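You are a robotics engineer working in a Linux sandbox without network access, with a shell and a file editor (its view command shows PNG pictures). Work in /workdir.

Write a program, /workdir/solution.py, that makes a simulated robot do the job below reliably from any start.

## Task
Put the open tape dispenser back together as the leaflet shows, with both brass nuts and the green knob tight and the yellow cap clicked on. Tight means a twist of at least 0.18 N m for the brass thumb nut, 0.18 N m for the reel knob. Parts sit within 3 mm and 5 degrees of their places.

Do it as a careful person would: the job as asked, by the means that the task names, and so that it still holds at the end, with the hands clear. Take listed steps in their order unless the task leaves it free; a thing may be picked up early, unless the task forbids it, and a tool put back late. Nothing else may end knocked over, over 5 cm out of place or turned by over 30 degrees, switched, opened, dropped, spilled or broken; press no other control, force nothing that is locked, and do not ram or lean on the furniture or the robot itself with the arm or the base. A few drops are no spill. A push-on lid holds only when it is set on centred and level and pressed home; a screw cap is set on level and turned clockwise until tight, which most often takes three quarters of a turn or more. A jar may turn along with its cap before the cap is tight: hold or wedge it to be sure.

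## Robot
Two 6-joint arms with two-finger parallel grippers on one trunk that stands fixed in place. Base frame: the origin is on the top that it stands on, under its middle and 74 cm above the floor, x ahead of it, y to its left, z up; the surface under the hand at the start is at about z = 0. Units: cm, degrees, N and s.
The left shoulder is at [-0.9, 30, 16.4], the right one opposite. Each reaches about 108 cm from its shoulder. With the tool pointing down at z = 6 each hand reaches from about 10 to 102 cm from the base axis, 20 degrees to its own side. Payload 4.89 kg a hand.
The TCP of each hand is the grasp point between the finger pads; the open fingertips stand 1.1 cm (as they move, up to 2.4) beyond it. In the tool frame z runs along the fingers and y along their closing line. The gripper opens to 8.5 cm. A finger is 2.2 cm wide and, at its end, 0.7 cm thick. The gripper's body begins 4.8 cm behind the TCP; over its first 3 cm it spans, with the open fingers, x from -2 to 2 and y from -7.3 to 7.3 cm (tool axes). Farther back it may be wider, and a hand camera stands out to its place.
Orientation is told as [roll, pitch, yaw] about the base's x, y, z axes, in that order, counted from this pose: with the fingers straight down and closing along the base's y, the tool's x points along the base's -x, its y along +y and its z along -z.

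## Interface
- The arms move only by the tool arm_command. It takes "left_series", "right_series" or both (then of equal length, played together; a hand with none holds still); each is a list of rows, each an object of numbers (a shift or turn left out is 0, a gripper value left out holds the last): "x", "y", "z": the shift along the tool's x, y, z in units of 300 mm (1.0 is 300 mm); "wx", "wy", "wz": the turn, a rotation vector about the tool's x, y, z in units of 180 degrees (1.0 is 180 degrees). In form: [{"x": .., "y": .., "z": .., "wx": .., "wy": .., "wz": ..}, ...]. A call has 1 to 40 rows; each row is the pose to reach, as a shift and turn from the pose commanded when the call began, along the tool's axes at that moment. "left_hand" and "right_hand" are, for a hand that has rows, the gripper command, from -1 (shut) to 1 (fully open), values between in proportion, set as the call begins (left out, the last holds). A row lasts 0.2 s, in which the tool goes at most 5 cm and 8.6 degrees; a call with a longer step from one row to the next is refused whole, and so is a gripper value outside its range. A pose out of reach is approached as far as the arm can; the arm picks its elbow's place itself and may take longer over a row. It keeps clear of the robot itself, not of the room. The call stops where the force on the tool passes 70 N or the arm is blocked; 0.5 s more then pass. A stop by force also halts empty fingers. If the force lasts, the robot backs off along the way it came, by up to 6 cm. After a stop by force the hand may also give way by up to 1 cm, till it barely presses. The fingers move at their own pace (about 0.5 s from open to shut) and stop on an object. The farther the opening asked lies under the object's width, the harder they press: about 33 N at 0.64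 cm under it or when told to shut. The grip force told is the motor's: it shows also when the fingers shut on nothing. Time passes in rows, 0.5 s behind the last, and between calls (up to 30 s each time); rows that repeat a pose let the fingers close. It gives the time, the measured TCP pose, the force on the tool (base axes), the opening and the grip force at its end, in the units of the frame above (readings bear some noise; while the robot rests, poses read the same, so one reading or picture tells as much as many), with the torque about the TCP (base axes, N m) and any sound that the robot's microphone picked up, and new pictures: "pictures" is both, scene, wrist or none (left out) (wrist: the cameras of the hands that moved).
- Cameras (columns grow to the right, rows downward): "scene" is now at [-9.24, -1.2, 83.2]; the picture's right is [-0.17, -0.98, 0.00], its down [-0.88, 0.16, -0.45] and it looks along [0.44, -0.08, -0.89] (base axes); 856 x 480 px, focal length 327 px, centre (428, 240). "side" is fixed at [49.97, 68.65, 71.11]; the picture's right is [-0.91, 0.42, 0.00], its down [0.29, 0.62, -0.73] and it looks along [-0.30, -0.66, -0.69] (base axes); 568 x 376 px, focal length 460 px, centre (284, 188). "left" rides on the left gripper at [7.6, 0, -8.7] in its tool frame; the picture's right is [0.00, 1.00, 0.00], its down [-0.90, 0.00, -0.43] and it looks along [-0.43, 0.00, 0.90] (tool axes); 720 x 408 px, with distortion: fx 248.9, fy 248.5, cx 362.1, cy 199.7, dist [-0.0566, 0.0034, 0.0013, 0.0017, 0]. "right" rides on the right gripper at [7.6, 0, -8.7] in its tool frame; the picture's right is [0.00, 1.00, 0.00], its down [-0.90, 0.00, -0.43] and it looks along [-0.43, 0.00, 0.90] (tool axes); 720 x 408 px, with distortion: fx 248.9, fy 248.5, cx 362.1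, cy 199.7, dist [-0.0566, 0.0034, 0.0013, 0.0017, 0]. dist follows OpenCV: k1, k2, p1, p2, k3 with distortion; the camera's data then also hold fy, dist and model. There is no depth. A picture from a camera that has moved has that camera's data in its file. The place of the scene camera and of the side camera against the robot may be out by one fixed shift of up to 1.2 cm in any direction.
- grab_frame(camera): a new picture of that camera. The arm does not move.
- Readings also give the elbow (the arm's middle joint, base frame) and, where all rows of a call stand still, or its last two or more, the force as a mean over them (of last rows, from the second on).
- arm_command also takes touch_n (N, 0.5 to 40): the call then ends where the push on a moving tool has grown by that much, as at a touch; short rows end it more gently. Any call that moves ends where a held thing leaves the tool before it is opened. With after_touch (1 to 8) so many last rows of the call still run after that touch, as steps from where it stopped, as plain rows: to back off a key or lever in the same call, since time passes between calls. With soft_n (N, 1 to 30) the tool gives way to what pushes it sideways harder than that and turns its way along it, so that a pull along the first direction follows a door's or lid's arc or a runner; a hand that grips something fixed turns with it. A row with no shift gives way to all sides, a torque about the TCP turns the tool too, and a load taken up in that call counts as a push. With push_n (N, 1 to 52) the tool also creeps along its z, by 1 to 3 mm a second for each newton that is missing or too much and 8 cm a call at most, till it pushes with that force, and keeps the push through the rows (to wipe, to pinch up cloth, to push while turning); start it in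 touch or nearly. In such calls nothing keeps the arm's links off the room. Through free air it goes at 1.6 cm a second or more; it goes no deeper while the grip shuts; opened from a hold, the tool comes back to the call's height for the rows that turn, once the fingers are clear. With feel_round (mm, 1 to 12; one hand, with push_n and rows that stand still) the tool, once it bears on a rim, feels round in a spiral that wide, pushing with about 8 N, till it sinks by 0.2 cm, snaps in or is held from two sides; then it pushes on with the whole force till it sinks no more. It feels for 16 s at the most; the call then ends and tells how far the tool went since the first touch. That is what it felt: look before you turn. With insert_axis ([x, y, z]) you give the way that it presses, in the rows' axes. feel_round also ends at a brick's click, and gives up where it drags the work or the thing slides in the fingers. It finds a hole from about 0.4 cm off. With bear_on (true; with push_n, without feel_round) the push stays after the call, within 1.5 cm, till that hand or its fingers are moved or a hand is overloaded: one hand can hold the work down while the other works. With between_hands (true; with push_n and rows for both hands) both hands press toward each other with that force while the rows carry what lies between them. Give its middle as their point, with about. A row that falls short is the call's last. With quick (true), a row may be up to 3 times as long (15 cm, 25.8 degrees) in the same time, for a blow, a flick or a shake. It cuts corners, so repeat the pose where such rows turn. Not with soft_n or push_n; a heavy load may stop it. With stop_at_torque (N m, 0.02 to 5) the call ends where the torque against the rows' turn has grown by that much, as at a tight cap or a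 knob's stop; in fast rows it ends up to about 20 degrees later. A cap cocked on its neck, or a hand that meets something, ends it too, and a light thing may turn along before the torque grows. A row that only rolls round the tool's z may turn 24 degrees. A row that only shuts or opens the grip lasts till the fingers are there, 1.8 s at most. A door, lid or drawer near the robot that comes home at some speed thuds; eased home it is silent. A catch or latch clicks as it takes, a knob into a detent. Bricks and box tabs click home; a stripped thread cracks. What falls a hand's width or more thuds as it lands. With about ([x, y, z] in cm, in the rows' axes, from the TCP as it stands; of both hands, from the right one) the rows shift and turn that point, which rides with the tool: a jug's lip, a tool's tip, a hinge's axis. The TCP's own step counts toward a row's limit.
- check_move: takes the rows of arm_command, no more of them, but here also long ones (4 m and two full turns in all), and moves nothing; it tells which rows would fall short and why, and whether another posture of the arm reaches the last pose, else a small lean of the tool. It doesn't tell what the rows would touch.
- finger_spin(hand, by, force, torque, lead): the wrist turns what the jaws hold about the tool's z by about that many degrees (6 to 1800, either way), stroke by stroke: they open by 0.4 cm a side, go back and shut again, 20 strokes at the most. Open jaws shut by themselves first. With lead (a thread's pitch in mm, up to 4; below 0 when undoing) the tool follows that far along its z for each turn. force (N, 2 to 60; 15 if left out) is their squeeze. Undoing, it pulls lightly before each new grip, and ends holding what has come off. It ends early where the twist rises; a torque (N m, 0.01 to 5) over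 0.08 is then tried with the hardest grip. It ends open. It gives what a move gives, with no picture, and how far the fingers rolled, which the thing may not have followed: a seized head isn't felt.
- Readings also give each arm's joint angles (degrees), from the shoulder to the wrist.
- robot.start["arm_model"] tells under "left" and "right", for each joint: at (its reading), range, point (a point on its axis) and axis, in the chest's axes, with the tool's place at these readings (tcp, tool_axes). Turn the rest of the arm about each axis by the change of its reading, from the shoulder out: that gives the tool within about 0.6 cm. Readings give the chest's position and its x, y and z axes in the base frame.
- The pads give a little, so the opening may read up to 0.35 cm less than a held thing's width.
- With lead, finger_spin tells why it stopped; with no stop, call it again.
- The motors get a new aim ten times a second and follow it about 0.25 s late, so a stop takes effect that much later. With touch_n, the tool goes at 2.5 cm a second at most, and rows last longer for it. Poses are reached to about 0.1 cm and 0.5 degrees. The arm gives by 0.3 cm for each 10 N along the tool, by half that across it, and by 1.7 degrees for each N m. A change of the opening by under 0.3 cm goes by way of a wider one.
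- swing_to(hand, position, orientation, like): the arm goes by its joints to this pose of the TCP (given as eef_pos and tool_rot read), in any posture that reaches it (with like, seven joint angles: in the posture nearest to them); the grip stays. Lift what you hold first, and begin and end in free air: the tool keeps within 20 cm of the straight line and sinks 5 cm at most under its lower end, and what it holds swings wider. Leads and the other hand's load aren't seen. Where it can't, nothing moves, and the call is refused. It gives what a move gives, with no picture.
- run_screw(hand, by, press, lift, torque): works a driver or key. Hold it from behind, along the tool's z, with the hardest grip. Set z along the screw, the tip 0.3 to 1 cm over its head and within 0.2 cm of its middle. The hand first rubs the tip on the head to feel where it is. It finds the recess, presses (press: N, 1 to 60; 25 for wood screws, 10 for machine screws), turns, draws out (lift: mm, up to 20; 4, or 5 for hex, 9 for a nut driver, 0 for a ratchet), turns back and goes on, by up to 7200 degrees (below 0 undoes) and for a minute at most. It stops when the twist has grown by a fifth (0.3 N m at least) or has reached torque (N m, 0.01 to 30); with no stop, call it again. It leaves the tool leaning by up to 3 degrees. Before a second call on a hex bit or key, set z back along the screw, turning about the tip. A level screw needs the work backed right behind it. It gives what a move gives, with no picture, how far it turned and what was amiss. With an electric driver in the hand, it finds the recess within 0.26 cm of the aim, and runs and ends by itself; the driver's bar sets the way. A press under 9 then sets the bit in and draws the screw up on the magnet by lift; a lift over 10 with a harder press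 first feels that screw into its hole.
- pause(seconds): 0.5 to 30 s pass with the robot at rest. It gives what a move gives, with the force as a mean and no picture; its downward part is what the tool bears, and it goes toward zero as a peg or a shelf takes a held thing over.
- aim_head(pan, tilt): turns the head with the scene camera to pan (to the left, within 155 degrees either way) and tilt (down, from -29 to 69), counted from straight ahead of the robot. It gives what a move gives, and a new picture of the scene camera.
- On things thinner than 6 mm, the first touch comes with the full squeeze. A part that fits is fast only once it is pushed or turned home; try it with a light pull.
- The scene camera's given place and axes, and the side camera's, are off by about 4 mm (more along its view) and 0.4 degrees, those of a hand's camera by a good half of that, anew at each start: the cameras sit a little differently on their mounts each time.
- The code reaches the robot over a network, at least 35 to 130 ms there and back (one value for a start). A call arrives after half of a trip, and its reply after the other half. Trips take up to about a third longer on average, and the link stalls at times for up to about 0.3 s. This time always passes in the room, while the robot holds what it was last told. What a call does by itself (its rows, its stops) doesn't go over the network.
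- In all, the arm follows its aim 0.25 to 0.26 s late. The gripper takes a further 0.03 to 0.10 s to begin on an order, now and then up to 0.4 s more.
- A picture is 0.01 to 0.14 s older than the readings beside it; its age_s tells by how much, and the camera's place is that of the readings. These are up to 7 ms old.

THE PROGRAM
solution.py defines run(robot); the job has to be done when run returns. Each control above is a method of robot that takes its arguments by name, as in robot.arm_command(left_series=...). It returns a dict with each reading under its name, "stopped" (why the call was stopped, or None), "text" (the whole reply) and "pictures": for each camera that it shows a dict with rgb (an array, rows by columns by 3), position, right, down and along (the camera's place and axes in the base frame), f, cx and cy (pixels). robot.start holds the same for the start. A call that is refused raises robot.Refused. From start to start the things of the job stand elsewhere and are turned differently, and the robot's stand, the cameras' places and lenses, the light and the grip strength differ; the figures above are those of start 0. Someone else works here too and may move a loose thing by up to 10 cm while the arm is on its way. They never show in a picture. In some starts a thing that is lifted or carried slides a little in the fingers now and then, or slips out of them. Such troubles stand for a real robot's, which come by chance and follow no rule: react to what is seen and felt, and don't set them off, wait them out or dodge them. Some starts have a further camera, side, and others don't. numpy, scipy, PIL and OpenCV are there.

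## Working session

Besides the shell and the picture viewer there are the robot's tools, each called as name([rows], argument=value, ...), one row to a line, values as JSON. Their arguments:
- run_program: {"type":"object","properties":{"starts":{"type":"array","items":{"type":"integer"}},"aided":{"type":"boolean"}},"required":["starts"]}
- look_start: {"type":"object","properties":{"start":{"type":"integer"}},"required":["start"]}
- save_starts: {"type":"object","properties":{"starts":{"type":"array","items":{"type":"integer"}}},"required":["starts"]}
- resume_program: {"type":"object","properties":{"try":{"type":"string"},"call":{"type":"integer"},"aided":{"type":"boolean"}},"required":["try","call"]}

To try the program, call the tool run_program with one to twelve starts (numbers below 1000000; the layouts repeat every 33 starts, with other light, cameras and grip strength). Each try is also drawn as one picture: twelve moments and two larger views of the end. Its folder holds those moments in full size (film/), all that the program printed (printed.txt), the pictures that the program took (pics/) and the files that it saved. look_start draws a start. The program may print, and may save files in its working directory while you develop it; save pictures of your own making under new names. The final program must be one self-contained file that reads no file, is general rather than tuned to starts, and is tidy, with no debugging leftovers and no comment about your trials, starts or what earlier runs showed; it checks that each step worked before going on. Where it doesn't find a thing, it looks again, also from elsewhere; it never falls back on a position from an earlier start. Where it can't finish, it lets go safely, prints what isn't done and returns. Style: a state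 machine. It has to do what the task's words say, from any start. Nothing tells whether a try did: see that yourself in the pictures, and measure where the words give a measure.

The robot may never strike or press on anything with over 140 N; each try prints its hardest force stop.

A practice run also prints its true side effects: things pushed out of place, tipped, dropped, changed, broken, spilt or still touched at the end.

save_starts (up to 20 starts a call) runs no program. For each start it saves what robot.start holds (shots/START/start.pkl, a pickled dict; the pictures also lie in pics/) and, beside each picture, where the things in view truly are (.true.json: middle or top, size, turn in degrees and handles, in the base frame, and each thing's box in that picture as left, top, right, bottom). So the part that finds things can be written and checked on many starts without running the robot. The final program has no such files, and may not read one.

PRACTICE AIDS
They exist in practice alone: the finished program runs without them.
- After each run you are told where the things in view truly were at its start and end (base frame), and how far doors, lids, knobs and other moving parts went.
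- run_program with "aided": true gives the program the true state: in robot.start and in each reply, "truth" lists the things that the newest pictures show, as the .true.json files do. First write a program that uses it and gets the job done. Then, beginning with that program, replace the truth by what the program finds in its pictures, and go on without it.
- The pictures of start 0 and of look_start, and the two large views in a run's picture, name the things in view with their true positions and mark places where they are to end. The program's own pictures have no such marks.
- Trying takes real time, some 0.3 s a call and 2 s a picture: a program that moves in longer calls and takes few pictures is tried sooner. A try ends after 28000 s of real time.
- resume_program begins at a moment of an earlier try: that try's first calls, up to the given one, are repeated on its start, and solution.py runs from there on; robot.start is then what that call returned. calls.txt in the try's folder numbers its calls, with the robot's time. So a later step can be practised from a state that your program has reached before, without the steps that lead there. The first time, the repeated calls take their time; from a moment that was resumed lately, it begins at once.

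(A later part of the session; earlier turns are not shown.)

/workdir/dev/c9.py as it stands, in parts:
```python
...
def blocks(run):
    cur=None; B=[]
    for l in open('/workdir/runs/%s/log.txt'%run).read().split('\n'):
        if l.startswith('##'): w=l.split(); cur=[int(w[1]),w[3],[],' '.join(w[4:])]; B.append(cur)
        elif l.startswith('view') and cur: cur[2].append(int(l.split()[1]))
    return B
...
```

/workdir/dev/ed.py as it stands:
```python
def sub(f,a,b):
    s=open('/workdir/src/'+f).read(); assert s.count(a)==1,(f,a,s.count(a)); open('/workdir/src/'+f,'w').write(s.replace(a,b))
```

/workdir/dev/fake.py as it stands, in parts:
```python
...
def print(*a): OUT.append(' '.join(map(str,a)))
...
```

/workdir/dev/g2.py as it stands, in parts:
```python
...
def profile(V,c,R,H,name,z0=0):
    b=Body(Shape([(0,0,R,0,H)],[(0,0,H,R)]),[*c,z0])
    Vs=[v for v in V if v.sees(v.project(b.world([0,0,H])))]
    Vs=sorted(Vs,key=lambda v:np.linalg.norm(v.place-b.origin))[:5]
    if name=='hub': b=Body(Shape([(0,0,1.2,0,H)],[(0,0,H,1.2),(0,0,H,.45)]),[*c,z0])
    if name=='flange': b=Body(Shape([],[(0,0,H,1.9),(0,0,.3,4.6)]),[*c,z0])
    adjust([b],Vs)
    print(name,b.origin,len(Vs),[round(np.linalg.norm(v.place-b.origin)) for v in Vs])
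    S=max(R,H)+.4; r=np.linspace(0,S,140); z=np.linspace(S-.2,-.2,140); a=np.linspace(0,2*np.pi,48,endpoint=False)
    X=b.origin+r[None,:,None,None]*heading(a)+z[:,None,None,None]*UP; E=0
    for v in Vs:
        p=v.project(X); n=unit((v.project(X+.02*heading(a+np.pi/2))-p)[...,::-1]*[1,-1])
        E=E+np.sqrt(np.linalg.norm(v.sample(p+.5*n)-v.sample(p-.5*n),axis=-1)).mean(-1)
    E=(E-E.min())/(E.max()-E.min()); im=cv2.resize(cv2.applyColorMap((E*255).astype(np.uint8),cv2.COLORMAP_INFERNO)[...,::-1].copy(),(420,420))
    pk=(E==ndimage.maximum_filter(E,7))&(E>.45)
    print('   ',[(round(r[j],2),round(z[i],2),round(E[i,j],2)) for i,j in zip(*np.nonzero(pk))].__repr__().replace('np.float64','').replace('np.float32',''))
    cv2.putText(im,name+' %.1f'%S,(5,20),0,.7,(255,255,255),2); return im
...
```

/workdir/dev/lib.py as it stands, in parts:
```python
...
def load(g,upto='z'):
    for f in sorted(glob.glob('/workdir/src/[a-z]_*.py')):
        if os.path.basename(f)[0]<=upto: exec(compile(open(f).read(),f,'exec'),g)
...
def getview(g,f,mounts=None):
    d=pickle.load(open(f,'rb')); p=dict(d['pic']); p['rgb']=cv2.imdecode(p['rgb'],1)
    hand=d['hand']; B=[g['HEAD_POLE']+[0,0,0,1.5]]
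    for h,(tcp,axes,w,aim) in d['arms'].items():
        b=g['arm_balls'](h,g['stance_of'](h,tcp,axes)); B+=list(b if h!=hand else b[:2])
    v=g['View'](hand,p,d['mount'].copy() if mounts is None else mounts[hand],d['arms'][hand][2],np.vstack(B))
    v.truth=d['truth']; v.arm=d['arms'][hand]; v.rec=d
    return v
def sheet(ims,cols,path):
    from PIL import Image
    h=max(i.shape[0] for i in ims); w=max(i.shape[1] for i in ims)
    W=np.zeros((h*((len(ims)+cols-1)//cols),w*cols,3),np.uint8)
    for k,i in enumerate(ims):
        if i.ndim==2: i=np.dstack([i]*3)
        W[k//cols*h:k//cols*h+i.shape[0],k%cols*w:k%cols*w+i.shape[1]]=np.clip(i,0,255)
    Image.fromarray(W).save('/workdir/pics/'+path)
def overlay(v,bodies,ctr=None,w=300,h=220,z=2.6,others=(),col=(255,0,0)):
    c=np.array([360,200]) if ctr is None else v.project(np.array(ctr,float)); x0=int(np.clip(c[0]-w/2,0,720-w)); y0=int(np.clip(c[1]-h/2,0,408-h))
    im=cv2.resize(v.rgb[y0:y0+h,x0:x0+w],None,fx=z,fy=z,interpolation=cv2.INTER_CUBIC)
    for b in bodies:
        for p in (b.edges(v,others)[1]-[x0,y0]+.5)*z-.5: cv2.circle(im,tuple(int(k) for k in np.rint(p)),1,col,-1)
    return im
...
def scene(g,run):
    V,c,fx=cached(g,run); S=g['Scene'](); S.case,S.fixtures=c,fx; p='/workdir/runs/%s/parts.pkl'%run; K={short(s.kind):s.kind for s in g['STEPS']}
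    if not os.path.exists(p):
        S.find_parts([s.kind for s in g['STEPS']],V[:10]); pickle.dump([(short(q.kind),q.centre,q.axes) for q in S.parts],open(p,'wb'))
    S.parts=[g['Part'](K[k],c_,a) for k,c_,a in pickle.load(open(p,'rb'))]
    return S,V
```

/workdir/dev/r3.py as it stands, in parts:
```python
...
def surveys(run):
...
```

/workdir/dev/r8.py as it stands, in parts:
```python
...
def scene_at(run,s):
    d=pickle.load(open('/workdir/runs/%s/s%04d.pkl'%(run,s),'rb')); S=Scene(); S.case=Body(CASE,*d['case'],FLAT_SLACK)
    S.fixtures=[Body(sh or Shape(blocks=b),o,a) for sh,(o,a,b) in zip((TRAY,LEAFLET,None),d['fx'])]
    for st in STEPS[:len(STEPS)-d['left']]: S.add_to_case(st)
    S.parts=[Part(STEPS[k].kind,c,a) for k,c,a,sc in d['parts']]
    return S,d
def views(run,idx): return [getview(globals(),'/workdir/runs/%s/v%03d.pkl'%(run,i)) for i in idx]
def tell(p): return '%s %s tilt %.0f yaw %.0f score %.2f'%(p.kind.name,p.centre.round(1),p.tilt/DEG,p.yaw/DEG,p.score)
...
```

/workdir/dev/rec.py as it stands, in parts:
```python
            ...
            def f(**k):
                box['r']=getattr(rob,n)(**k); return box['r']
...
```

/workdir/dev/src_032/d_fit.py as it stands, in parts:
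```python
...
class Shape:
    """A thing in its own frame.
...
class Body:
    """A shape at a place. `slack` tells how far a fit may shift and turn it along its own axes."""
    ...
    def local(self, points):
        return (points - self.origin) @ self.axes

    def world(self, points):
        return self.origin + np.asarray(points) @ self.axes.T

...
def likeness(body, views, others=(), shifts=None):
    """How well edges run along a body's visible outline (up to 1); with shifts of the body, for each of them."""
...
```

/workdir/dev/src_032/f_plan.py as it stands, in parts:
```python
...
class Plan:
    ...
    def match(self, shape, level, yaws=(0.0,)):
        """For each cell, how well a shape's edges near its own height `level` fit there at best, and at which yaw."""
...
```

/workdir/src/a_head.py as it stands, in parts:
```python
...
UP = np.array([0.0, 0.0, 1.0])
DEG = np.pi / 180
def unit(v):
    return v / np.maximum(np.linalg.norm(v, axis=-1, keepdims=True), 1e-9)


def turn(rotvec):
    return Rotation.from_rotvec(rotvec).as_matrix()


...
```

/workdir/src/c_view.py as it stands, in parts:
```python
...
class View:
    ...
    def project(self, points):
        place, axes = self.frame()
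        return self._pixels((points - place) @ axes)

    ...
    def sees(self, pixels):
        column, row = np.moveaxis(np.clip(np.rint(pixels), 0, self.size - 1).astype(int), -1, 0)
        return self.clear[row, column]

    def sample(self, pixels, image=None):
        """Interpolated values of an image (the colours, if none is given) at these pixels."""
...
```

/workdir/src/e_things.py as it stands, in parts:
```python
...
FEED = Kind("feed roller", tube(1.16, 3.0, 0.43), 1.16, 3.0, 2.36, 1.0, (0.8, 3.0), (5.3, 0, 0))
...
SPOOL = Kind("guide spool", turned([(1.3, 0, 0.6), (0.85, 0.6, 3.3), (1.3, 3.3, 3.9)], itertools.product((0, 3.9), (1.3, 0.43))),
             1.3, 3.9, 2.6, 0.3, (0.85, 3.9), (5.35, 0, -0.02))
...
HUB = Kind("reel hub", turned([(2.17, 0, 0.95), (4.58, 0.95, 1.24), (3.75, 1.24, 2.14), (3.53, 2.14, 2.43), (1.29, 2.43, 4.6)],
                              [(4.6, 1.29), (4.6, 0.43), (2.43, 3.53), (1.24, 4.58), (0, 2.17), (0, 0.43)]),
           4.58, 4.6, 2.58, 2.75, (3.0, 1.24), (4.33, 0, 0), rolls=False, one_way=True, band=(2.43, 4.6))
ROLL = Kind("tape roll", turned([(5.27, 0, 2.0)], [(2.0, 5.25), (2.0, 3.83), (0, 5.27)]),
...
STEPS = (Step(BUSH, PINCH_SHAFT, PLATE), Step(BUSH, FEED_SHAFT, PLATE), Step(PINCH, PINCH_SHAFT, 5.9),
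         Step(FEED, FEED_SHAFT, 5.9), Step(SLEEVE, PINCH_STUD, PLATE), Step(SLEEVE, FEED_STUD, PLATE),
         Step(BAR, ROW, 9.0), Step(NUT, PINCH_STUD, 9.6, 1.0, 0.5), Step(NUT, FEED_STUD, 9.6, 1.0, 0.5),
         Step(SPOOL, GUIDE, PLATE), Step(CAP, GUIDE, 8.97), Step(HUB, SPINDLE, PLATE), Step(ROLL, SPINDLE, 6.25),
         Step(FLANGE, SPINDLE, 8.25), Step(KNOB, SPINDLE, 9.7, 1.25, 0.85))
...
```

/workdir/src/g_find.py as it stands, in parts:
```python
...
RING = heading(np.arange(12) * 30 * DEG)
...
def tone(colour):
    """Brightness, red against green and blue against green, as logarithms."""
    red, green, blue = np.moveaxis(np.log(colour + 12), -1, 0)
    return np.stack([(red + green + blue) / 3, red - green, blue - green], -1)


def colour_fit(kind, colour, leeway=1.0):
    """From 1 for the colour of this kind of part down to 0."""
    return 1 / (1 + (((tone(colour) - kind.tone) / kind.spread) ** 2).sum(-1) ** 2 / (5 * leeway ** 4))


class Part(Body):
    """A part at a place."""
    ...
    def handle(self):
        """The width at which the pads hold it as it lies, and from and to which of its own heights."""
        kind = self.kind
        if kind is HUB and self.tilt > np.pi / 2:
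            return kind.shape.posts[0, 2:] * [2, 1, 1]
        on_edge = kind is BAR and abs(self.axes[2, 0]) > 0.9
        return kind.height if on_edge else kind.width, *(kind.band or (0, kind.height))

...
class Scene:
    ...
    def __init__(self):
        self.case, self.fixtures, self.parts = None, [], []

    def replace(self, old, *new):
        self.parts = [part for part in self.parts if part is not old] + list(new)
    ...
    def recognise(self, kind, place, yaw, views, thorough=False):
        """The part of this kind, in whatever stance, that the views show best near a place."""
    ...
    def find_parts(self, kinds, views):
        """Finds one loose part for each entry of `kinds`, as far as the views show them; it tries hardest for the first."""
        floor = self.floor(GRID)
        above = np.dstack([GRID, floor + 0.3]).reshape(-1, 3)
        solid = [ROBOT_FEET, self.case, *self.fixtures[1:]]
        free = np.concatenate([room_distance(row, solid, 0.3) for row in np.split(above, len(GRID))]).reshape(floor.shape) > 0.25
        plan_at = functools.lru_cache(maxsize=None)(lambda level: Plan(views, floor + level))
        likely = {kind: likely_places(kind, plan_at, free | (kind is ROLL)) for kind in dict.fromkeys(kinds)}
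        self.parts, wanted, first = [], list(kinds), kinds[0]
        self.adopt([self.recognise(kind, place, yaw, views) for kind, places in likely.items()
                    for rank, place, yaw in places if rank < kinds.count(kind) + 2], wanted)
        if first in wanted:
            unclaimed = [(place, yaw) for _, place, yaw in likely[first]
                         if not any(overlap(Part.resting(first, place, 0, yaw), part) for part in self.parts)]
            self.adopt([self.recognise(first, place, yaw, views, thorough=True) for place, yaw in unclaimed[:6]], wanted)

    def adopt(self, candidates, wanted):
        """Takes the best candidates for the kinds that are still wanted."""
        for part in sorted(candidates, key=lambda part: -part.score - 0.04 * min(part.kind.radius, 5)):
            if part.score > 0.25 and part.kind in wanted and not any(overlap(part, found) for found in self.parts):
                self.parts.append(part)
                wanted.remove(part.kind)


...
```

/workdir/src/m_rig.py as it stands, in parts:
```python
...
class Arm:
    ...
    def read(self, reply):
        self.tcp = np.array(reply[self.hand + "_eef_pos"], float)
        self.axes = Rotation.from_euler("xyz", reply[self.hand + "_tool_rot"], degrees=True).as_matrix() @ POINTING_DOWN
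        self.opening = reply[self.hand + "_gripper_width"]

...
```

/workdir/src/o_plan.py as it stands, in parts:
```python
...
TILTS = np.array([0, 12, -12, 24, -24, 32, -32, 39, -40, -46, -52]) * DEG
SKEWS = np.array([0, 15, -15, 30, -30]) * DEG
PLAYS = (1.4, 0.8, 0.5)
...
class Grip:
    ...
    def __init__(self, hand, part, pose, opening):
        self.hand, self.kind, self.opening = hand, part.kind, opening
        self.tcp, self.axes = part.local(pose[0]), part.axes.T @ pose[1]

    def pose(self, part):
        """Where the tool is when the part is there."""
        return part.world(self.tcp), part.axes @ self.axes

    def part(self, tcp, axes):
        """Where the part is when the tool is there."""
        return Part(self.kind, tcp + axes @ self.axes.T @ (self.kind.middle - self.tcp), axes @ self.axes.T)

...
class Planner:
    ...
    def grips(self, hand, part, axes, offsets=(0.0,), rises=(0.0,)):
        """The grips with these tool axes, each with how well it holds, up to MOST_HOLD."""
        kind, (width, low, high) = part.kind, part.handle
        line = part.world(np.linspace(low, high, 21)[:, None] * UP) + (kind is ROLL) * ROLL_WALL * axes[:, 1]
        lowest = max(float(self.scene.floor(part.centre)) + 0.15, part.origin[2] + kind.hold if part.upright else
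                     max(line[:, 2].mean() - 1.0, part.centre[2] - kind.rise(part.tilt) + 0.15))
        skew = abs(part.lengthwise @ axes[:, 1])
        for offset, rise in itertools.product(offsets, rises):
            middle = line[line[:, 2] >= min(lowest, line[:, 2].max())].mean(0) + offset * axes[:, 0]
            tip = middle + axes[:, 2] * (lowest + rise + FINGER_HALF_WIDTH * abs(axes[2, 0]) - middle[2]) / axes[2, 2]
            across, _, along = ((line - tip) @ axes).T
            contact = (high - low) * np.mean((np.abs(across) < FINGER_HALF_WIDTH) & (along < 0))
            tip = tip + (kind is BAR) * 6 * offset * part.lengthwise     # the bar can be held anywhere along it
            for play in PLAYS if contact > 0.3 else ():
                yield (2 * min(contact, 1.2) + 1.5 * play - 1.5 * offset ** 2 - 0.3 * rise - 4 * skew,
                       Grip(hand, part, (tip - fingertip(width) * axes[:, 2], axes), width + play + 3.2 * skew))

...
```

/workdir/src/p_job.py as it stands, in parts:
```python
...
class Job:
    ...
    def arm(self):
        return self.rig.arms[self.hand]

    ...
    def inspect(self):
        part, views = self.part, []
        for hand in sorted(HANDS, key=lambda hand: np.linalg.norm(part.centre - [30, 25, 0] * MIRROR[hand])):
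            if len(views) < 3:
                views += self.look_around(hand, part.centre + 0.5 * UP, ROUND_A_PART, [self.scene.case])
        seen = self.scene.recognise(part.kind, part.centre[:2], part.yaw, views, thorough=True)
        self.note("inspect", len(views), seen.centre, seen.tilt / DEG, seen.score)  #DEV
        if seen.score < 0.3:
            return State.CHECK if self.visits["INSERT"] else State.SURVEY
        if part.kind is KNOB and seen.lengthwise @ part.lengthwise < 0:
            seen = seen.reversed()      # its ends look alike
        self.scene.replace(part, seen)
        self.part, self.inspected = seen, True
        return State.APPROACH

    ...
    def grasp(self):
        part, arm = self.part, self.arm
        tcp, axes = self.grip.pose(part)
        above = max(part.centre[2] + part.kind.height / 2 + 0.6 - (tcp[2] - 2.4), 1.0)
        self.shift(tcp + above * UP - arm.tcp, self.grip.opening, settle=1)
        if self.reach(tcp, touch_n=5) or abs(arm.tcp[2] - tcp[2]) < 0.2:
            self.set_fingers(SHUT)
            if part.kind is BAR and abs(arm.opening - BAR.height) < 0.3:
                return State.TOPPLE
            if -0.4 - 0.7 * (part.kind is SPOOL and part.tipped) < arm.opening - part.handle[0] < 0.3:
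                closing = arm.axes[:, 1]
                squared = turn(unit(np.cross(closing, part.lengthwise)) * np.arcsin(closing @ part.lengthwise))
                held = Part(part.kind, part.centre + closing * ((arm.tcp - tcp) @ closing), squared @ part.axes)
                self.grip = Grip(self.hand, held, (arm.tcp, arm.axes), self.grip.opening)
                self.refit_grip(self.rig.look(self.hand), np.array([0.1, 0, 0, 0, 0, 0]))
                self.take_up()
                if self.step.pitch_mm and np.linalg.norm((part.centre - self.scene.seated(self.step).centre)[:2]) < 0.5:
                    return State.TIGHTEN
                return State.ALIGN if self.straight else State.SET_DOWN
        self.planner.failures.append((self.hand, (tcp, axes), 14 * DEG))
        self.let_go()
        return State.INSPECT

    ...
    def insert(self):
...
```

```bash
cd /workdir && python - <<'EOF'
import re
for r in (132,137,140):
    L=open('runs/035_start%d/log.txt'%r).read().split('\n'); idx=[i for i,l in enumerate(L) if l.startswith('##')]
    for a,b in zip(idx,idx[1:]):
        if 'GRASP' in L[a] and 'INSPECT' in L[b]:
            print(r); print('\n'.join(l[:170] for l in L[a-1:b-2])); print([l for l in L[b:b+90] if l.startswith('# inspect')][:2])
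EOF
grep -A7 "INSERT tape" runs/035_start149/log.txt | cut -c1-330
```

```text
132
# approach True [15.16 23.92  0.45] [-0.05  0.07  0.  ] 0.5
## 62 138 GRASP bush on the feed shaft
  138.9 r n2 {'right_hand': -0.29} -> [14.86 23.98  3.79] [-0.1, 0.1, 72.4] F[-0.1 -0.6 -0.4] T[0.   0.03 0.01] w2.95 g0 
  140.1 r n2 {'touch_n': 5} -> [15.11 23.92  2.68] [-0.1, 0.1, 72.4] F[-0.4  0.3  0.1] T[-0.02  0.01  0.02] w2.95 g0 
  141.7 r n4 {'right_hand': -1.0} -> [15.11 23.92  2.69] [-0.1, 0.1, 72.4] F[-1.6 -0.5 -0.2] T[0.03 0.   0.01] w0.00 g33 
['# inspect 4 [15.3  23.27  0.8 ] 90.0 -0.06', '# inspect 4 [20.78 21.18  0.45] 0.0 0.78']
137
# approach True [51.2  21.83  0.45] [0.03 0.15 0.  ] 0.52
## 44 105 GRASP bush on the pinch shaft
  106.7 l n2 {'left_hand': -0.29} -> [51.31 21.82  4.01] [0.0, 0.0, -13.1] F[-0.1 -0.1  0.1] T[-0.02 -0.03  0.  ] w3.00 g0 
  108.1 l n2 {'touch_n': 5} -> [51.22 21.76  2.63] [0.0, 0.0, -13.1] F[ 0.6 -0.2 -0.6] T[ 0.02  0.01 -0.01] w3.00 g0 
  109.1 l n2 {'touch_n': 5} -> [51.2  21.86  2.62] [0.0, 0.0, -13.1] F[-0.3  0.1  0. ] T[ 0.01  0.   -0.03] w3.00 g0 
  110.8 l n4 {'left_hand': -1.0} -> [51.2  21.86  2.62] [0.0, 0.0, -13.1] F[0.5 0.1 0.2] T[0. 0. 0.] w0.00 g35 
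['# inspect 4 [53.45 22.75  0.8 ] 90.0 -0.26', '# inspect 4 [53.75 29.77  0.45] 0.0 0.75']
140
# approach True [ 7.87 27.58  0.75] [-0.01  0.06  0.  ] 0.72
## 191 516 GRASP thumb nut on the feed-side stud
  517.5 r n2 {'right_hand': -0.07} -> [ 7.76 27.53  5.34] [0.0, -0.2, 48.0] F[1.1 1.  0.3] T[ 0.    0.   -0.01] w4.01 g0 ["right hand out of reach, approached as far as t
  518.5 r n2 {'touch_n': 5} -> [ 7.77 27.54  4.48] [0.0, -0.2, 48.0] F[-0.1 -0.6  0.5] T[ 0.01 -0.01 -0.01] w4.01 g0 ["right hand out of reach, approached as far as the a
['# inspect 4 [ 7.83 27.54  0.75] 0.0 0.66']
## 317 873 INSERT tape roll on the spindle
  874.6 l n2 {'touch_n': 5} -> [26.13 18.08 15.07] [-0.1, 0.2, -17.7] F[ 0.4 -0.9 -0.2] T[0.07 0.   0.01] w1.65 g25 
  875.5 l n2 {'touch_n': 5} -> [26.11 18.   15.03] [-0.1, 0.2, -17.7] F[ 0.3 -0.5 -1.5] T[ 0.06  0.   -0.05] w1.65 g24 
  876.5 l n2 {'touch_n': 5} -> [26.   17.99 15.01] [-0.1, 0.2, -17.7] F[ 0.4 -0.3 -0.9] T[ 0.04 -0.04  0.02] w1.65 g24 
# engage [ 0.02  0.02 12.41]
  879.2 l n3 {'touch_n': 6} -> [26.01 17.97 10.77] [-0.1, 0.3, -17.7] F[-0.8 -0.8 -0.9] T[ 0.05 -0.02  0.02] w1.65 g25 ["stopped in row 2 (left hand): the force on the tool changed by as much as was asked; the commanded pose now lies on the row's line, as far along as the tool got"]
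  884.8 l n2 {'push_n': 10, 'feel_round': 4} -> [25.9  18.38 10.04] [-2.2, -1.4, -17.2] F[-0.7  1.6  0.7] T[-0.01  0.01 -0.02] w1.67 g24 ['the left tool went since the first touch: [-0.11, 0.39, -0.7]', 'stopped in row 2 (left hand): it sank and bears again, or is held from two sides; the commanded pose is now the measured one']
# inserted 6.61 6.25
--
## 325 887 INSERT tape roll on the spindle
  888.9 l n2 {'touch_n': 5} -> [25.94 18.04 15.11] [0.0, -0.2, -17.7] F[-0.7  0.6 -1.1] T[ 0.01 -0.01  0.01] w1.67 g25 
# engage [ 0.01  0.   12.49]
  891.6 l n3 {'touch_n': 6} -> [26.   18.03 10.64] [0.0, -0.2, -17.7] F[0.7 0.6 1.6] T[ 0.07 -0.03 -0.01] w1.67 g25 ["stopped in row 2 (left hand): the force on the tool changed by as much as was asked; the commanded pose now lies on the row's line, as far along as the tool got"]
  894.7 l n2 {'push_n': 10, 'feel_round': 4} -> [26.07 18.06  9.83] [-0.3, 0.8, -17.0] F[0.5 0.1 0.6] T[ 0.03  0.04 -0.01] w1.67 g25 ['the left tool went since the first touch: [0.07, 0.02, -0.81]', 'stopped in row 2 (left hand): it sank and bears again, or is held from two sides; the commanded pose is now the measured one']
# inserted 6.23 6.25
  896.2 l n4 {'left_hand': -0.29} -> [26.07 18.06  9.82] [-0.4, 0.8, -17.0] F[ 0.  -1.   0.4] T[ 0.02  0.01 -0.01] w3.02 g0 
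  897.6 l n4 {} -> [26.05 18.05 15.9 ] [-0.4, 0.8, -17.0] F[-0.7  0.7 -0.1] T[-0.03  0.05 -0.02] w3.02 g0 
```

```bash
cd /workdir && cat > dev/margins.py <<'EOF'
import sys,glob,pickle,re,collections,numpy as np
names='bush bush pinch feed sleeve sleeve bar nut nut spool cap hub roll flange knob'.split()
D=collections.defaultdict(lambda:collections.defaultdict(list))
for run in sys.argv[1:]:
    n=run.split('start')[-1]; k=-1; last=None; L=open(run+'/log.txt').read().split('\n'); prev=''
    for l in L:
        if l.startswith('##'):
            w=l.split(); what=' '.join(w[4:])
            if what!=last: k+=1; last=what
            if prev=='SURVEY' and w[3]=='CHOOSE':
                d=pickle.load(open(run+'/s%04d.pkl'%int(w[1]),'rb'))
                for kk,c,a,s in d['parts']: D[names[kk]]['sur'].append((round(float(s),2),n))
                if len(d['parts'])<d['left']: print(n,'survey short',d['left']-len(d['parts']))
            prev=w[3]
        elif re.match('# (approach|inspect|check)',l) and k<15: D[names[k]][l[2:5]].append((float(l.split()[-1]),n))
for nm,d in D.items(): print(nm,' | '.join('%s med %.2f low %s'%(t,np.median([x[0] for x in v]),' '.join('%.2f(%s)'%x for x in sorted(x for x in v if x[0]>0.12)[:3])) for t,v in d.items()))
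EOF
python dev/margins.py runs/035_* runs/031_*
cat > dev/h1.py <<'EOF'
import sys; sys.path.insert(0,'/workdir/dev')
from c9 import *
ims=[]
for run in sorted(r.split('/')[-1] for r in glob.glob('/workdir/runs/035_*')):
    B=blocks(run); i=[i for i,b in enumerate(B) if b[1]=='GRASP' and b[3].startswith('reel hub')][0]
    S,d=scene_at(run,B[i][0]); p=Part(HUB,*d['part'][1:3]); v=views(run,B[i-1][2])[0]
    rims=[(4.6,1.29),(4.6,.43),(2.43,1.29),(2.43,3.53),(2.14,3.75),(1.24,3.75),(1.24,4.58),(.95,4.58),(0,2.17)]
    o=[likeness(Body(Shape([],[(0,0,*r)]),p.origin),[v],[p]) for r in rims]
    ring=v.project(p.world(3.0*RING+1.24*UP)); col=np.median(v.sample(ring)[v.sees(ring)],0)
    print(run[-3:],np.round(o,2),'all %.2f'%likeness(p,[v]),tone(col).round(2),'%.2f'%colour_fit(HUB,col))
    if run[-3:] in('132','133','144'): ims+=[lib.overlay(v,[],p.centre,240,200,2),lib.overlay(v,[p],p.centre,240,200,2)]
lib.sheet(ims[::2]+ims[1::2],3,'a.png')
EOF
python dev/h1.py
```

```text
80 survey short 1
80 survey short 1
80 survey short 1
roll sur med 0.93 low 0.53(82) 0.54(82) 0.54(82) | app med 0.84 low 0.59(89) 0.71(144) 0.75(81) | che med 0.79 low 0.14(89) 0.22(82) 0.23(82) | ins med -0.40 low 0.66(89)
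bar sur med 0.84 low 0.74(88) 0.77(137) 0.78(88) | app med 0.80 low 0.59(74) 0.59(89) 0.63(93) | che med 0.70 low 0.51(133) 0.53(137) 0.55(70) | ins med 0.90 low 0.90(88) 0.90(88)
flange sur med 0.79 low 0.71(133) 0.71(82) 0.71(82) | app med 0.82 low 0.73(133) 0.75(88) 0.76(149) | che med 0.68 low 0.53(145) 0.57(148) 0.60(132) | ins med 0.87 low 0.86(90) 0.87(90) 0.87(90)
cap sur med 0.80 low 0.40(133) 0.49(147) 0.64(145) | app med 0.72 low 0.45(89) 0.56(81) 0.63(147) | che med 0.60 low 0.53(136) 0.54(146) 0.55(148) | ins med 0.87 low 0.87(133)
bush sur med 0.70 low 0.44(141) 0.46(80) 0.51(146) | app med 0.60 low 0.30(80) 0.31(146) 0.34(82) | che med 0.54 low 0.21(149) 0.22(70) 0.29(70) | ins med 0.62 low 0.51(146) 0.55(80) 0.62(141)
nut sur med 0.74 low 0.47(146) 0.56(141) 0.57(70) | app med 0.71 low 0.26(90) 0.27(90) 0.42(132) | che med 0.64 low 0.44(141) 0.45(149) 0.50(149) | ins med 0.66 low 0.53(132) 0.64(74) 0.66(140)
pinch sur med 0.73 low 0.63(82) 0.65(148) 0.66(141) | app med 0.71 low 0.62(74) 0.63(141) 0.63(81) | che med 0.77 low 0.67(93) 0.68(133) 0.68(97) | ins med -0.20 low 
spool sur med 0.75 low 0.56(147) 0.61(93) 0.61(93) | app med 0.75 low 0.66(82) 0.66(93) 0.69(133) | che med 0.54 low 0.34(149) 0.40(136) 0.40(145)
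sleeve sur med 0.67 low 0.41(137) 0.42(149) 0.49(137) | app med 0.71 low 0.39(149) 0.39(82) 0.41(148) | che med 0.65 low 0.50(146) 0.52(93) 0.55(82) | ins med 0.51 low 0.33(149) 0.51(149) 0.51(82)
knob sur med 0.70 low 0.29(89) 0.51(137) 0.56(147) | app med 0.64 low 0.52(70) 0.53(136) 0.55(93) | che med 0.64 low 0.48(133) 0.52(70) 0.55(132) | ins med 0.82 low 0.82(89)
hub sur med 0.50 low 0.44(133) 0.45(97) 0.46(148) | app med 0.41 low 0.22(133) 0.23(133) 0.26(132) | ins med 0.48 low 0.41(133) 0.44(141) 0.45(98) | che med 0.50 low 0.29(133) 0.44(70) 0.45(149)
feed sur med 0.66 low 0.47(93) 0.48(145) 0.49(149) | ins med 0.65 low 0.20(141) 0.63(132) 0.66(133) | app med 0.56 low 0.30(133) 0.31(133) 0.39(137) | che med 0.55 low 0.17(146) 0.41(141) 0.44(133)
132 [0.22 0.53 0.21 0.28 0.27 0.15 0.55 0.37 0.  ] all 0.40 [ 3.76  0.03 -0.03] 0.63
133 [0.37 0.59 0.13 0.33 0.28 0.1  0.44 0.22 0.  ] all 0.41 [ 3.72 -0.03  0.06] 0.55
136 [0.39 0.61 0.27 0.28 0.25 0.21 0.52 0.37 0.  ] all 0.44 [ 3.95  0.03 -0.07] 0.85
137 [0.35 0.65 0.38 0.25 0.37 0.39 0.61 0.4  0.  ] all 0.48 [ 4.32  0.03 -0.05] 1.00
140 [0.25 0.64 0.51 0.26 0.32 0.31 0.59 0.42 0.  ] all 0.43 [ 4.23  0.01 -0.  ] 1.00
141 [0.29 0.62 0.27 0.19 0.22 0.31 0.58 0.44 0.  ] all 0.40 [ 3.96  0.02 -0.02] 0.91
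144 [0.58 0.66 0.5  0.38 0.33 0.15 0.65 0.43 0.  ] all 0.55 [ 4.28  0.04 -0.  ] 1.00
145 [0.34 0.63 0.45 0.28 0.25 0.27 0.55 0.4  0.  ] all 0.43 [ 4.22  0.05 -0.04] 0.99
146 [0.28 0.64 0.43 0.26 0.28 0.26 0.56 0.39 0.  ] all 0.42 [ 4.12  0.03 -0.01] 0.99
147 [0.52 0.63 0.33 0.31 0.25 0.11 0.53 0.36 0.  ] all 0.48 [ 3.96  0.02 -0.02] 0.91
148 [0.3  0.63 0.43 0.26 0.23 0.38 0.58 0.45 0.  ] all 0.44 [ 4.28  0.01 -0.04] 1.00
149 [0.5  0.63 0.31 0.31 0.25 0.17 0.55 0.38 0.  ] all 0.50 [ 4.11  0.12 -0.04] 0.85
```

View /workdir/pics/a.png

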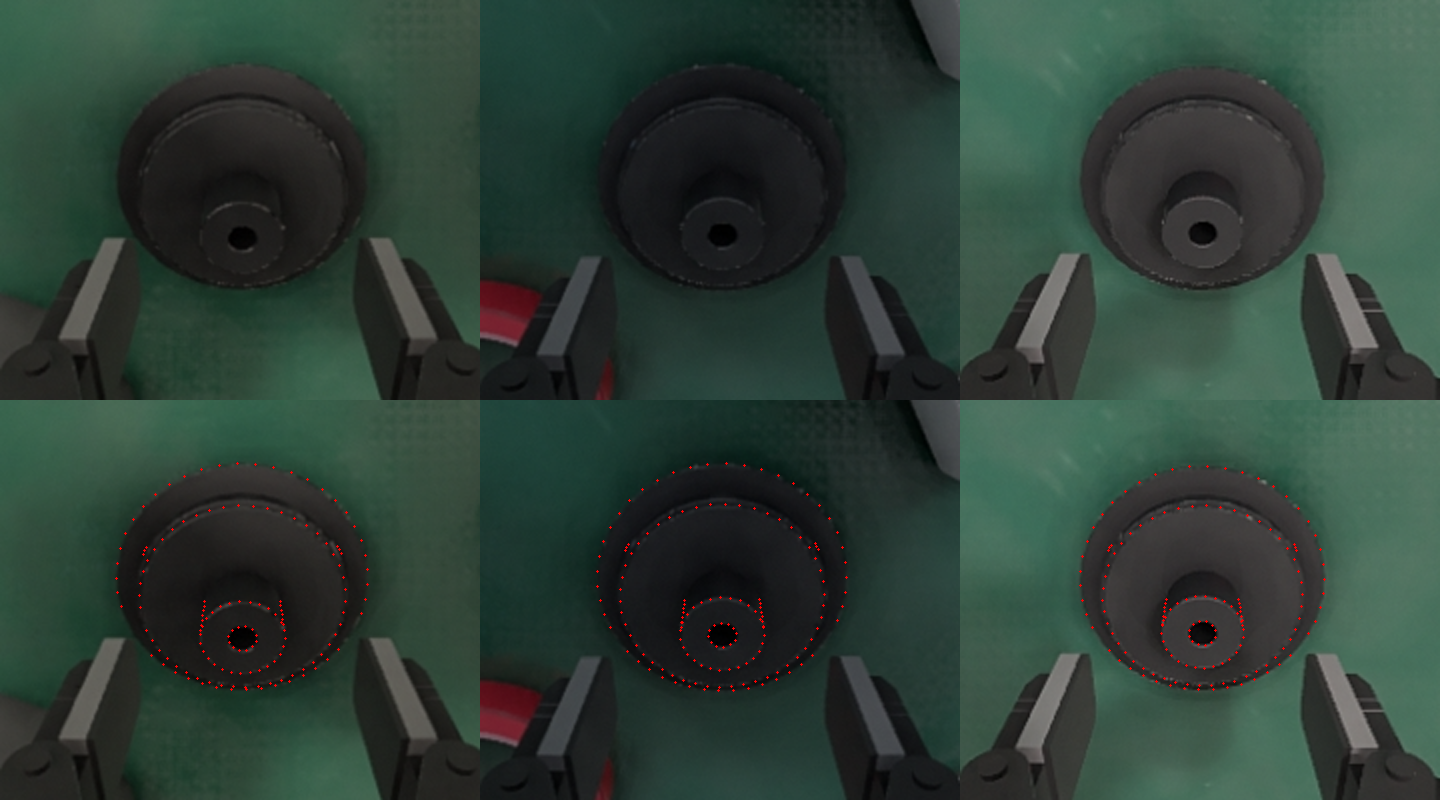

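```bash
cd /workdir && python - <<'EOF'
import sys; sys.path.insert(0,'dev')
from ed import sub
sub('e_things.py','(3.0, 1.24), (4.33, 0, 0), rolls','(3.0, 1.24), (4.15, 0, 0), (0.6, 0.15, 0.15), rolls')
EOF
cat > dev/h2.py <<'EOF'
import sys; sys.path.insert(0,'/workdir/dev')
from c9 import *
ims=[]
for run in ('035_start149',):
    B=blocks(run)
    for i in [i for i,b in enumerate(B) if b[1]=='INSPECT']:
        S,d=scene_at(run,B[i+1][0]); p=Part(STEPS[d['part'][0]].kind,*d['part'][1:3]); V=views(run,B[i][2]+B[i+1][2])
        ring=p.centre+0.4*RING+0.7*p.kind.radius*UP
        print(tell(p),[(round(likeness(p,[v]),2),tone(np.median(v.sample(v.project(ring)),0)).round(2).tolist()) for v in V])
        ims+=[lib.overlay(v,[p],p.centre,110,110,2.6) for v in V]
lib.sheet(ims,5,'a.png')
EOF
python dev/h2.py | sed 's/np.float64//g; s/\([0-9]\.[0-9][0-9][0-9]\)[0-9]*/\1/g'
```

```text
sleeve [21.8 44.6  0.8] tilt 90 yaw 0 score 0.00 [((0.58), [4.610, 0.119, -0.050]), ((0.5), [4.460, 0.109, -0.050]), ((0.51), [4.230, 0.119, -0.039]), ((0.43), [4.25, 0.079, -0.070]), ((0.4), [4.159, 0.090, -0.050])]
sleeve [31.  26.9  0.8] tilt 90 yaw 100 score 0.00 [((0.43), [4.440, 0.119, -0.039]), ((0.29), [4.219, 0.079, -0.070]), ((0.36), [3.940, 0.119, -0.059]), ((0.29), [4.170, 0.129, -0.050]), ((0.45), [4.199, 0.129, -0.029])]
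```

View /workdir/pics/a.png

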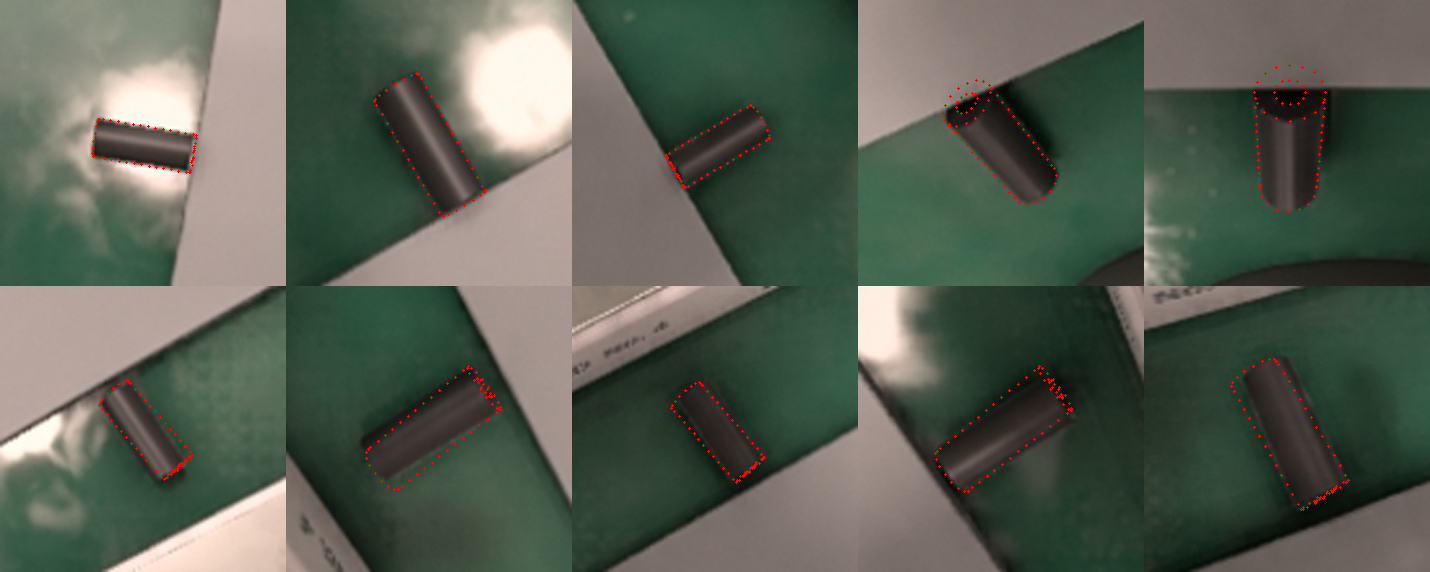

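```bash
cd /workdir && for r in 141:feed 136:pinch 148:thumb; do awk -v w=${r#*:} '/^## /{h=($5==w)} h && /^# (approach|inspect)/' runs/035_start${r%:*}/log.txt | head -4; echo; done; cat > dev/h3.py <<'EOF'
import sys; sys.path.insert(0,'/workdir/dev')
from c9 import *
for run,pl in (('031_start93',(28.1,-7.9)),('035_start141',(35.3,22.2))):
    sv=surveys(run)[0]; S,d=scene_at(run,int(sv[-1][1:])); print([(STEPS[k].kind.name,c.round(1),round(s,2)) for k,c,a,s in d['parts'] if k in (3,9)])
    V=[getview(globals(),'/workdir/runs/%s/v%03d.pkl'%(run,i),d['mounts']) for i in sv[:10]]
    print(tell(S.recognise(FEED,np.array(pl),0,V)))
EOF
python dev/h3.py
```

```text
# approach True [34.8  22.87  2.3 ] [-0.44  0.6   0.  ] -0.05
# inspect 4 [34.89 20.96  1.96] 90.0 0.2
# approach True [36.55 28.49  2.3 ] [-0.   -0.04  0.  ] 0.74

# approach True [29.31  1.04  1.5 ] [-0.66  0.25  0.  ] -0.25
# inspect 4 [30.57  3.    1.19] 90.0 -0.2
# approach True [23.72  1.28  1.5 ] [ 0.06 -0.02  0.  ] 0.71

# approach True [20.47 -1.01  0.75] [-0.07  0.34  0.  ] -0.37
# inspect 4 [18.75 -0.5   1.  ] 46.55 -0.28
# approach True [16.63  1.83  0.75] [ 0.01 -0.03  0.  ] 0.64
# approach True [20.92  4.48  0.75] [-0.    0.01  0.  ] 0.61

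[('guide spool', array([27.5,  0.5,  2. ]), np.float64(0.61)), ('feed roller', array([-1.7, 66.9,  1.2]), np.float64(0.52))]
feed roller [28.2 -7.9  1.5] tilt 0 yaw -0 score 0.42
[('guide spool', array([ 23.5, -36.8,   2. ]), np.float64(0.8)), ('feed roller', array([35.2, 22.3,  2.3]), np.float64(0.72))]
feed roller [35.2 22.3  2.3] tilt 0 yaw -0 score 0.72
```

```bash
cd /workdir && cp -r src dev/src_035 && python - <<'EOF'
import sys; sys.path.insert(0,'dev')
from ed import sub
# doubted places
sub('g_find.py','''        self.case, self.fixtures, self.parts = None, [], []
''','''        self.case, self.fixtures, self.parts = None, [], []
        self.mirages = []       # places at which a closer look did not show the part
''')
sub('g_find.py','''        self.adopt([self.recognise(kind, place, yaw, views) for kind, places in likely.items()
                    for rank, place, yaw in places if rank < kinds.count(kind) + 2], wanted)
''','''        found = [self.recognise(kind, place, yaw, views) for kind, places in likely.items()
                 for rank, place, yaw in places if rank < kinds.count(kind) + 2]
        self.adopt(filter(self.trusted, found), wanted)
''')
sub('g_find.py','''            self.adopt([self.recognise(first, place, yaw, views, thorough=True) for place, yaw in unclaimed[:6]], wanted)
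''','''            found += [self.recognise(first, place, yaw, views, thorough=True) for place, yaw in unclaimed[:6]]
            self.adopt(filter(self.trusted, found), wanted)
        self.adopt(found, wanted)

    def trusted(self, part):
        return part.score > 0.55 or all(np.linalg.norm(part.centre - place) > 1.5 for place in self.mirages)
''')
sub('g_find.py','''            if part.score > 0.25 and part.kind in wanted and not any(''','''            if part.score > 0.25 and part.kind in wanted and not any(''')
sub('p_job.py','''        if seen.score < 0.3:
''','''        if seen.score < (0.3 if self.scene.trusted(part) else 0.24):
            self.scene.mirages.append(part.centre)
''')
# endwise grips
sub('o_plan.py','SKEWS = np.array([0, 15, -15, 30, -30]) * DEG','SKEWS = np.array([0, 15, -15, 30, -30, 90, 75, -75]) * DEG')
sub('o_plan.py','''        skew = abs(part.lengthwise @ axes[:, 1])
''','''        skew = min(abs(part.lengthwise @ axes[:, 1]), 1.0)
        if kind.rolls and skew > ENDWISE:
            width, skew = kind.height, np.sqrt(1 - skew ** 2)
        if skew > 0.55:
            return
''')
sub('o_plan.py','''PLAYS = ''','''ENDWISE = 0.9
PLAYS = ''')
sub('o_plan.py','''        self.tcp, self.axes = part.local(pose[0]), part.axes.T @ pose[1]
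''','''        self.tcp, self.axes = part.local(pose[0]), part.axes.T @ pose[1]
        self.endwise = self.kind.rolls and abs(self.axes[2, 1]) > ENDWISE
''')
sub('o_plan.py','''        kind = self.kind
        up = ''','''        if self.endwise:
            return 0.0, np.pi / 2
        kind = self.kind
        up = ''')
sub('p_job.py','''            if -0.4 - 0.7 * (part.kind is SPOOL and part.tipped) < arm.opening - part.handle[0] < 0.3:
                closing = arm.axes[:, 1]
                squared = turn(unit(np.cross(closing, part.lengthwise)) * np.arcsin(closing @ part.lengthwise))
''','''            width = part.kind.height if self.grip.endwise else part.handle[0]
            if -0.4 - 0.7 * (part.kind is SPOOL and part.tipped) < arm.opening - width < 0.3:
                closing = arm.axes[:, 1]
                skew = 0.0 if self.grip.endwise else np.arcsin(closing @ part.lengthwise)
                squared = turn(unit(np.cross(closing, part.lengthwise)) * skew)
''')
EOF
ls -t dev/t1[4-6].py dev/x.py dev/k*.py | head; cat dev/t16.py; cat dev/t15.py | head -40
```

```text
dev/t16.py
dev/t15.py
dev/t14.py
dev/x.py
dev/k3.py
dev/k2.py
dev/k1.py
# ---- calibration of twist against angle
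def _yaw(self):
    r=self.rig.robot.grab_frame(camera=self.hand); w='knob' if self.step.kind is KNOB else 'nut'
    t=min([t for t in r['truth'] if w in t['name']],key=lambda t:np.linalg.norm(t['centre']-self.arm.tcp)); c=[t for t in r['truth'] if 'case' in t['name']][0]
    return t['yaw']-c['yaw'],t['foot_top_z'][0]
_ins=Job.insert
def insert(self):
    self.y0=_yaw(self)[0]
    return _ins(self)
Job.insert=insert
def tighten(self):
    step, arm = self.step, self.arm
    self.holding, axes = False, arm.aim[1]
    height = self.grip.pose(self.scene.seated(step, 0, step.seat + 0.2))[0][2]
    def spin(by,tq):
        reply = self.rig.call("finger_spin", hand=self.hand, by=by, force=15, torque=tq, lead=step.pitch_mm)
        arm.resync()
        back = stance_of(self.hand, np.array([*arm.tcp[:2], height]), axes)
        self.mover.play(self.hand, sweep(arm.stance, back, self.hand), self.grip.opening, settle=1)
        return reply["text"]
    def ang():
        y,z=_yaw(self); return round((self.y0-y+180)%360-180)
    for _ in range(3):
        if "stopped:" in spin(1080,0.07): break
    out=['%s g? seat %s z %s'%(step.kind.name,ang(),_yaw(self)[1])]
    for tq in (0.1,0.14,0.18,0.22,0.26,0.3,0.35,0.4):
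        if 'pinch-side' not in str(step):
            t=spin(90,tq); out.append('%s:%s%s'%(tq,ang(),'' if 'torque asked' in t else '!'+t.split('strokes')[1].replace('\n',' ')[:70]))
        else:
            start=arm.aim; self.set_fingers(SHUT)
            r=self.rig.follow({self.hand:straight(start,(start[0],start[1]@turn(20*DEG*UP)),turn_step=0.5*DEG+1e-6)},stop_at_torque=tq)
            T=arm.torque[2]; d=angle_between(arm.axes,start[1])/DEG
            self.set_fingers(self.grip.opening); self.mover.line(self.hand,start)
            out.append('%s:%s(%.0f,%.2f)%s'%(tq,ang(),d,T,'' if 'torque grew' in r['text'] else '!'))
    print(' '.join(out))
    self.let_go(); self.tight=True
    return State.CHECK
Job.tighten=tighten
# ---- calibration of twist against angle
def _yaw(self):
    r=self.rig.robot.grab_frame(camera=self.hand); w='knob' if self.step.kind is KNOB else 'nut'
    t=min([t for t in r['truth'] if w in t['name']],key=lambda t:np.linalg.norm(t['centre']-self.arm.tcp)); c=[t for t in r['truth'] if 'case' in t['name']][0]
    return t['yaw']-c['yaw'],t['foot_top_z'][0]
_ins=Job.insert
def insert(self):
    self.y0=_yaw(self)[0]
    return _ins(self)
Job.insert=insert
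def tighten(self):
    step, arm = self.step, self.arm
    self.holding, axes = False, arm.aim[1]
    height = self.grip.pose(self.scene.seated(step, 0, step.seat + 0.2))[0][2]
    def spin(by,tq):
        reply = self.rig.call("finger_spin", hand=self.hand, by=by, force=15, torque=tq, lead=step.pitch_mm)
        arm.resync()
        back = stance_of(self.hand, np.array([*arm.tcp[:2], height]), axes)
        self.mover.play(self.hand, sweep(arm.stance, back, self.hand), self.grip.opening, settle=1)
        return reply["text"]
    def ang():
        y,z=_yaw(self); return round((self.y0-y+180)%360-180)
    for _ in range(3):
        if "stopped:" in spin(1080,0.07): break
    out=['%s g? seat %s z %s'%(step.kind.name,ang(),_yaw(self)[1])]
    for tq in (0.1,0.14,0.18,0.22,0.26,0.3,0.35):
        if len(self.steps)==2:
            t=spin(90,tq); out.append('%s:%s%s'%(tq,ang(),'' if 'torque asked' in t else '!'+t.split('strokes')[1].replace('\n',' ')[:70]))
        else:
            start=arm.aim; self.set_fingers(SHUT)
            r=self.rig.follow({self.hand:straight(start,(start[0],start[1]@turn(20*DEG*UP)),turn_step=0.5*DEG+1e-6)},stop_at_torque=tq)
            T=arm.torque[2]; d=angle_between(arm.axes,start[1])/DEG
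            self.set_fingers(self.grip.opening); self.mover.line(self.hand,start)
            out.append('%s:%s(%.0f,%.2f)%s'%(tq,ang(),d,T,'' if 'torque grew' in r['text'] else '!'))
    print(' '.join(out))
    self.let_go(); self.scene.replace(self.part); self.steps.pop(0); self.visits.clear()
    return State.CHOOSE
Job.tighten=tighten
def run(robot):
    j=Job(robot); j.steps=[s for s in STEPS if s.pitch_mm]; j.run()
```

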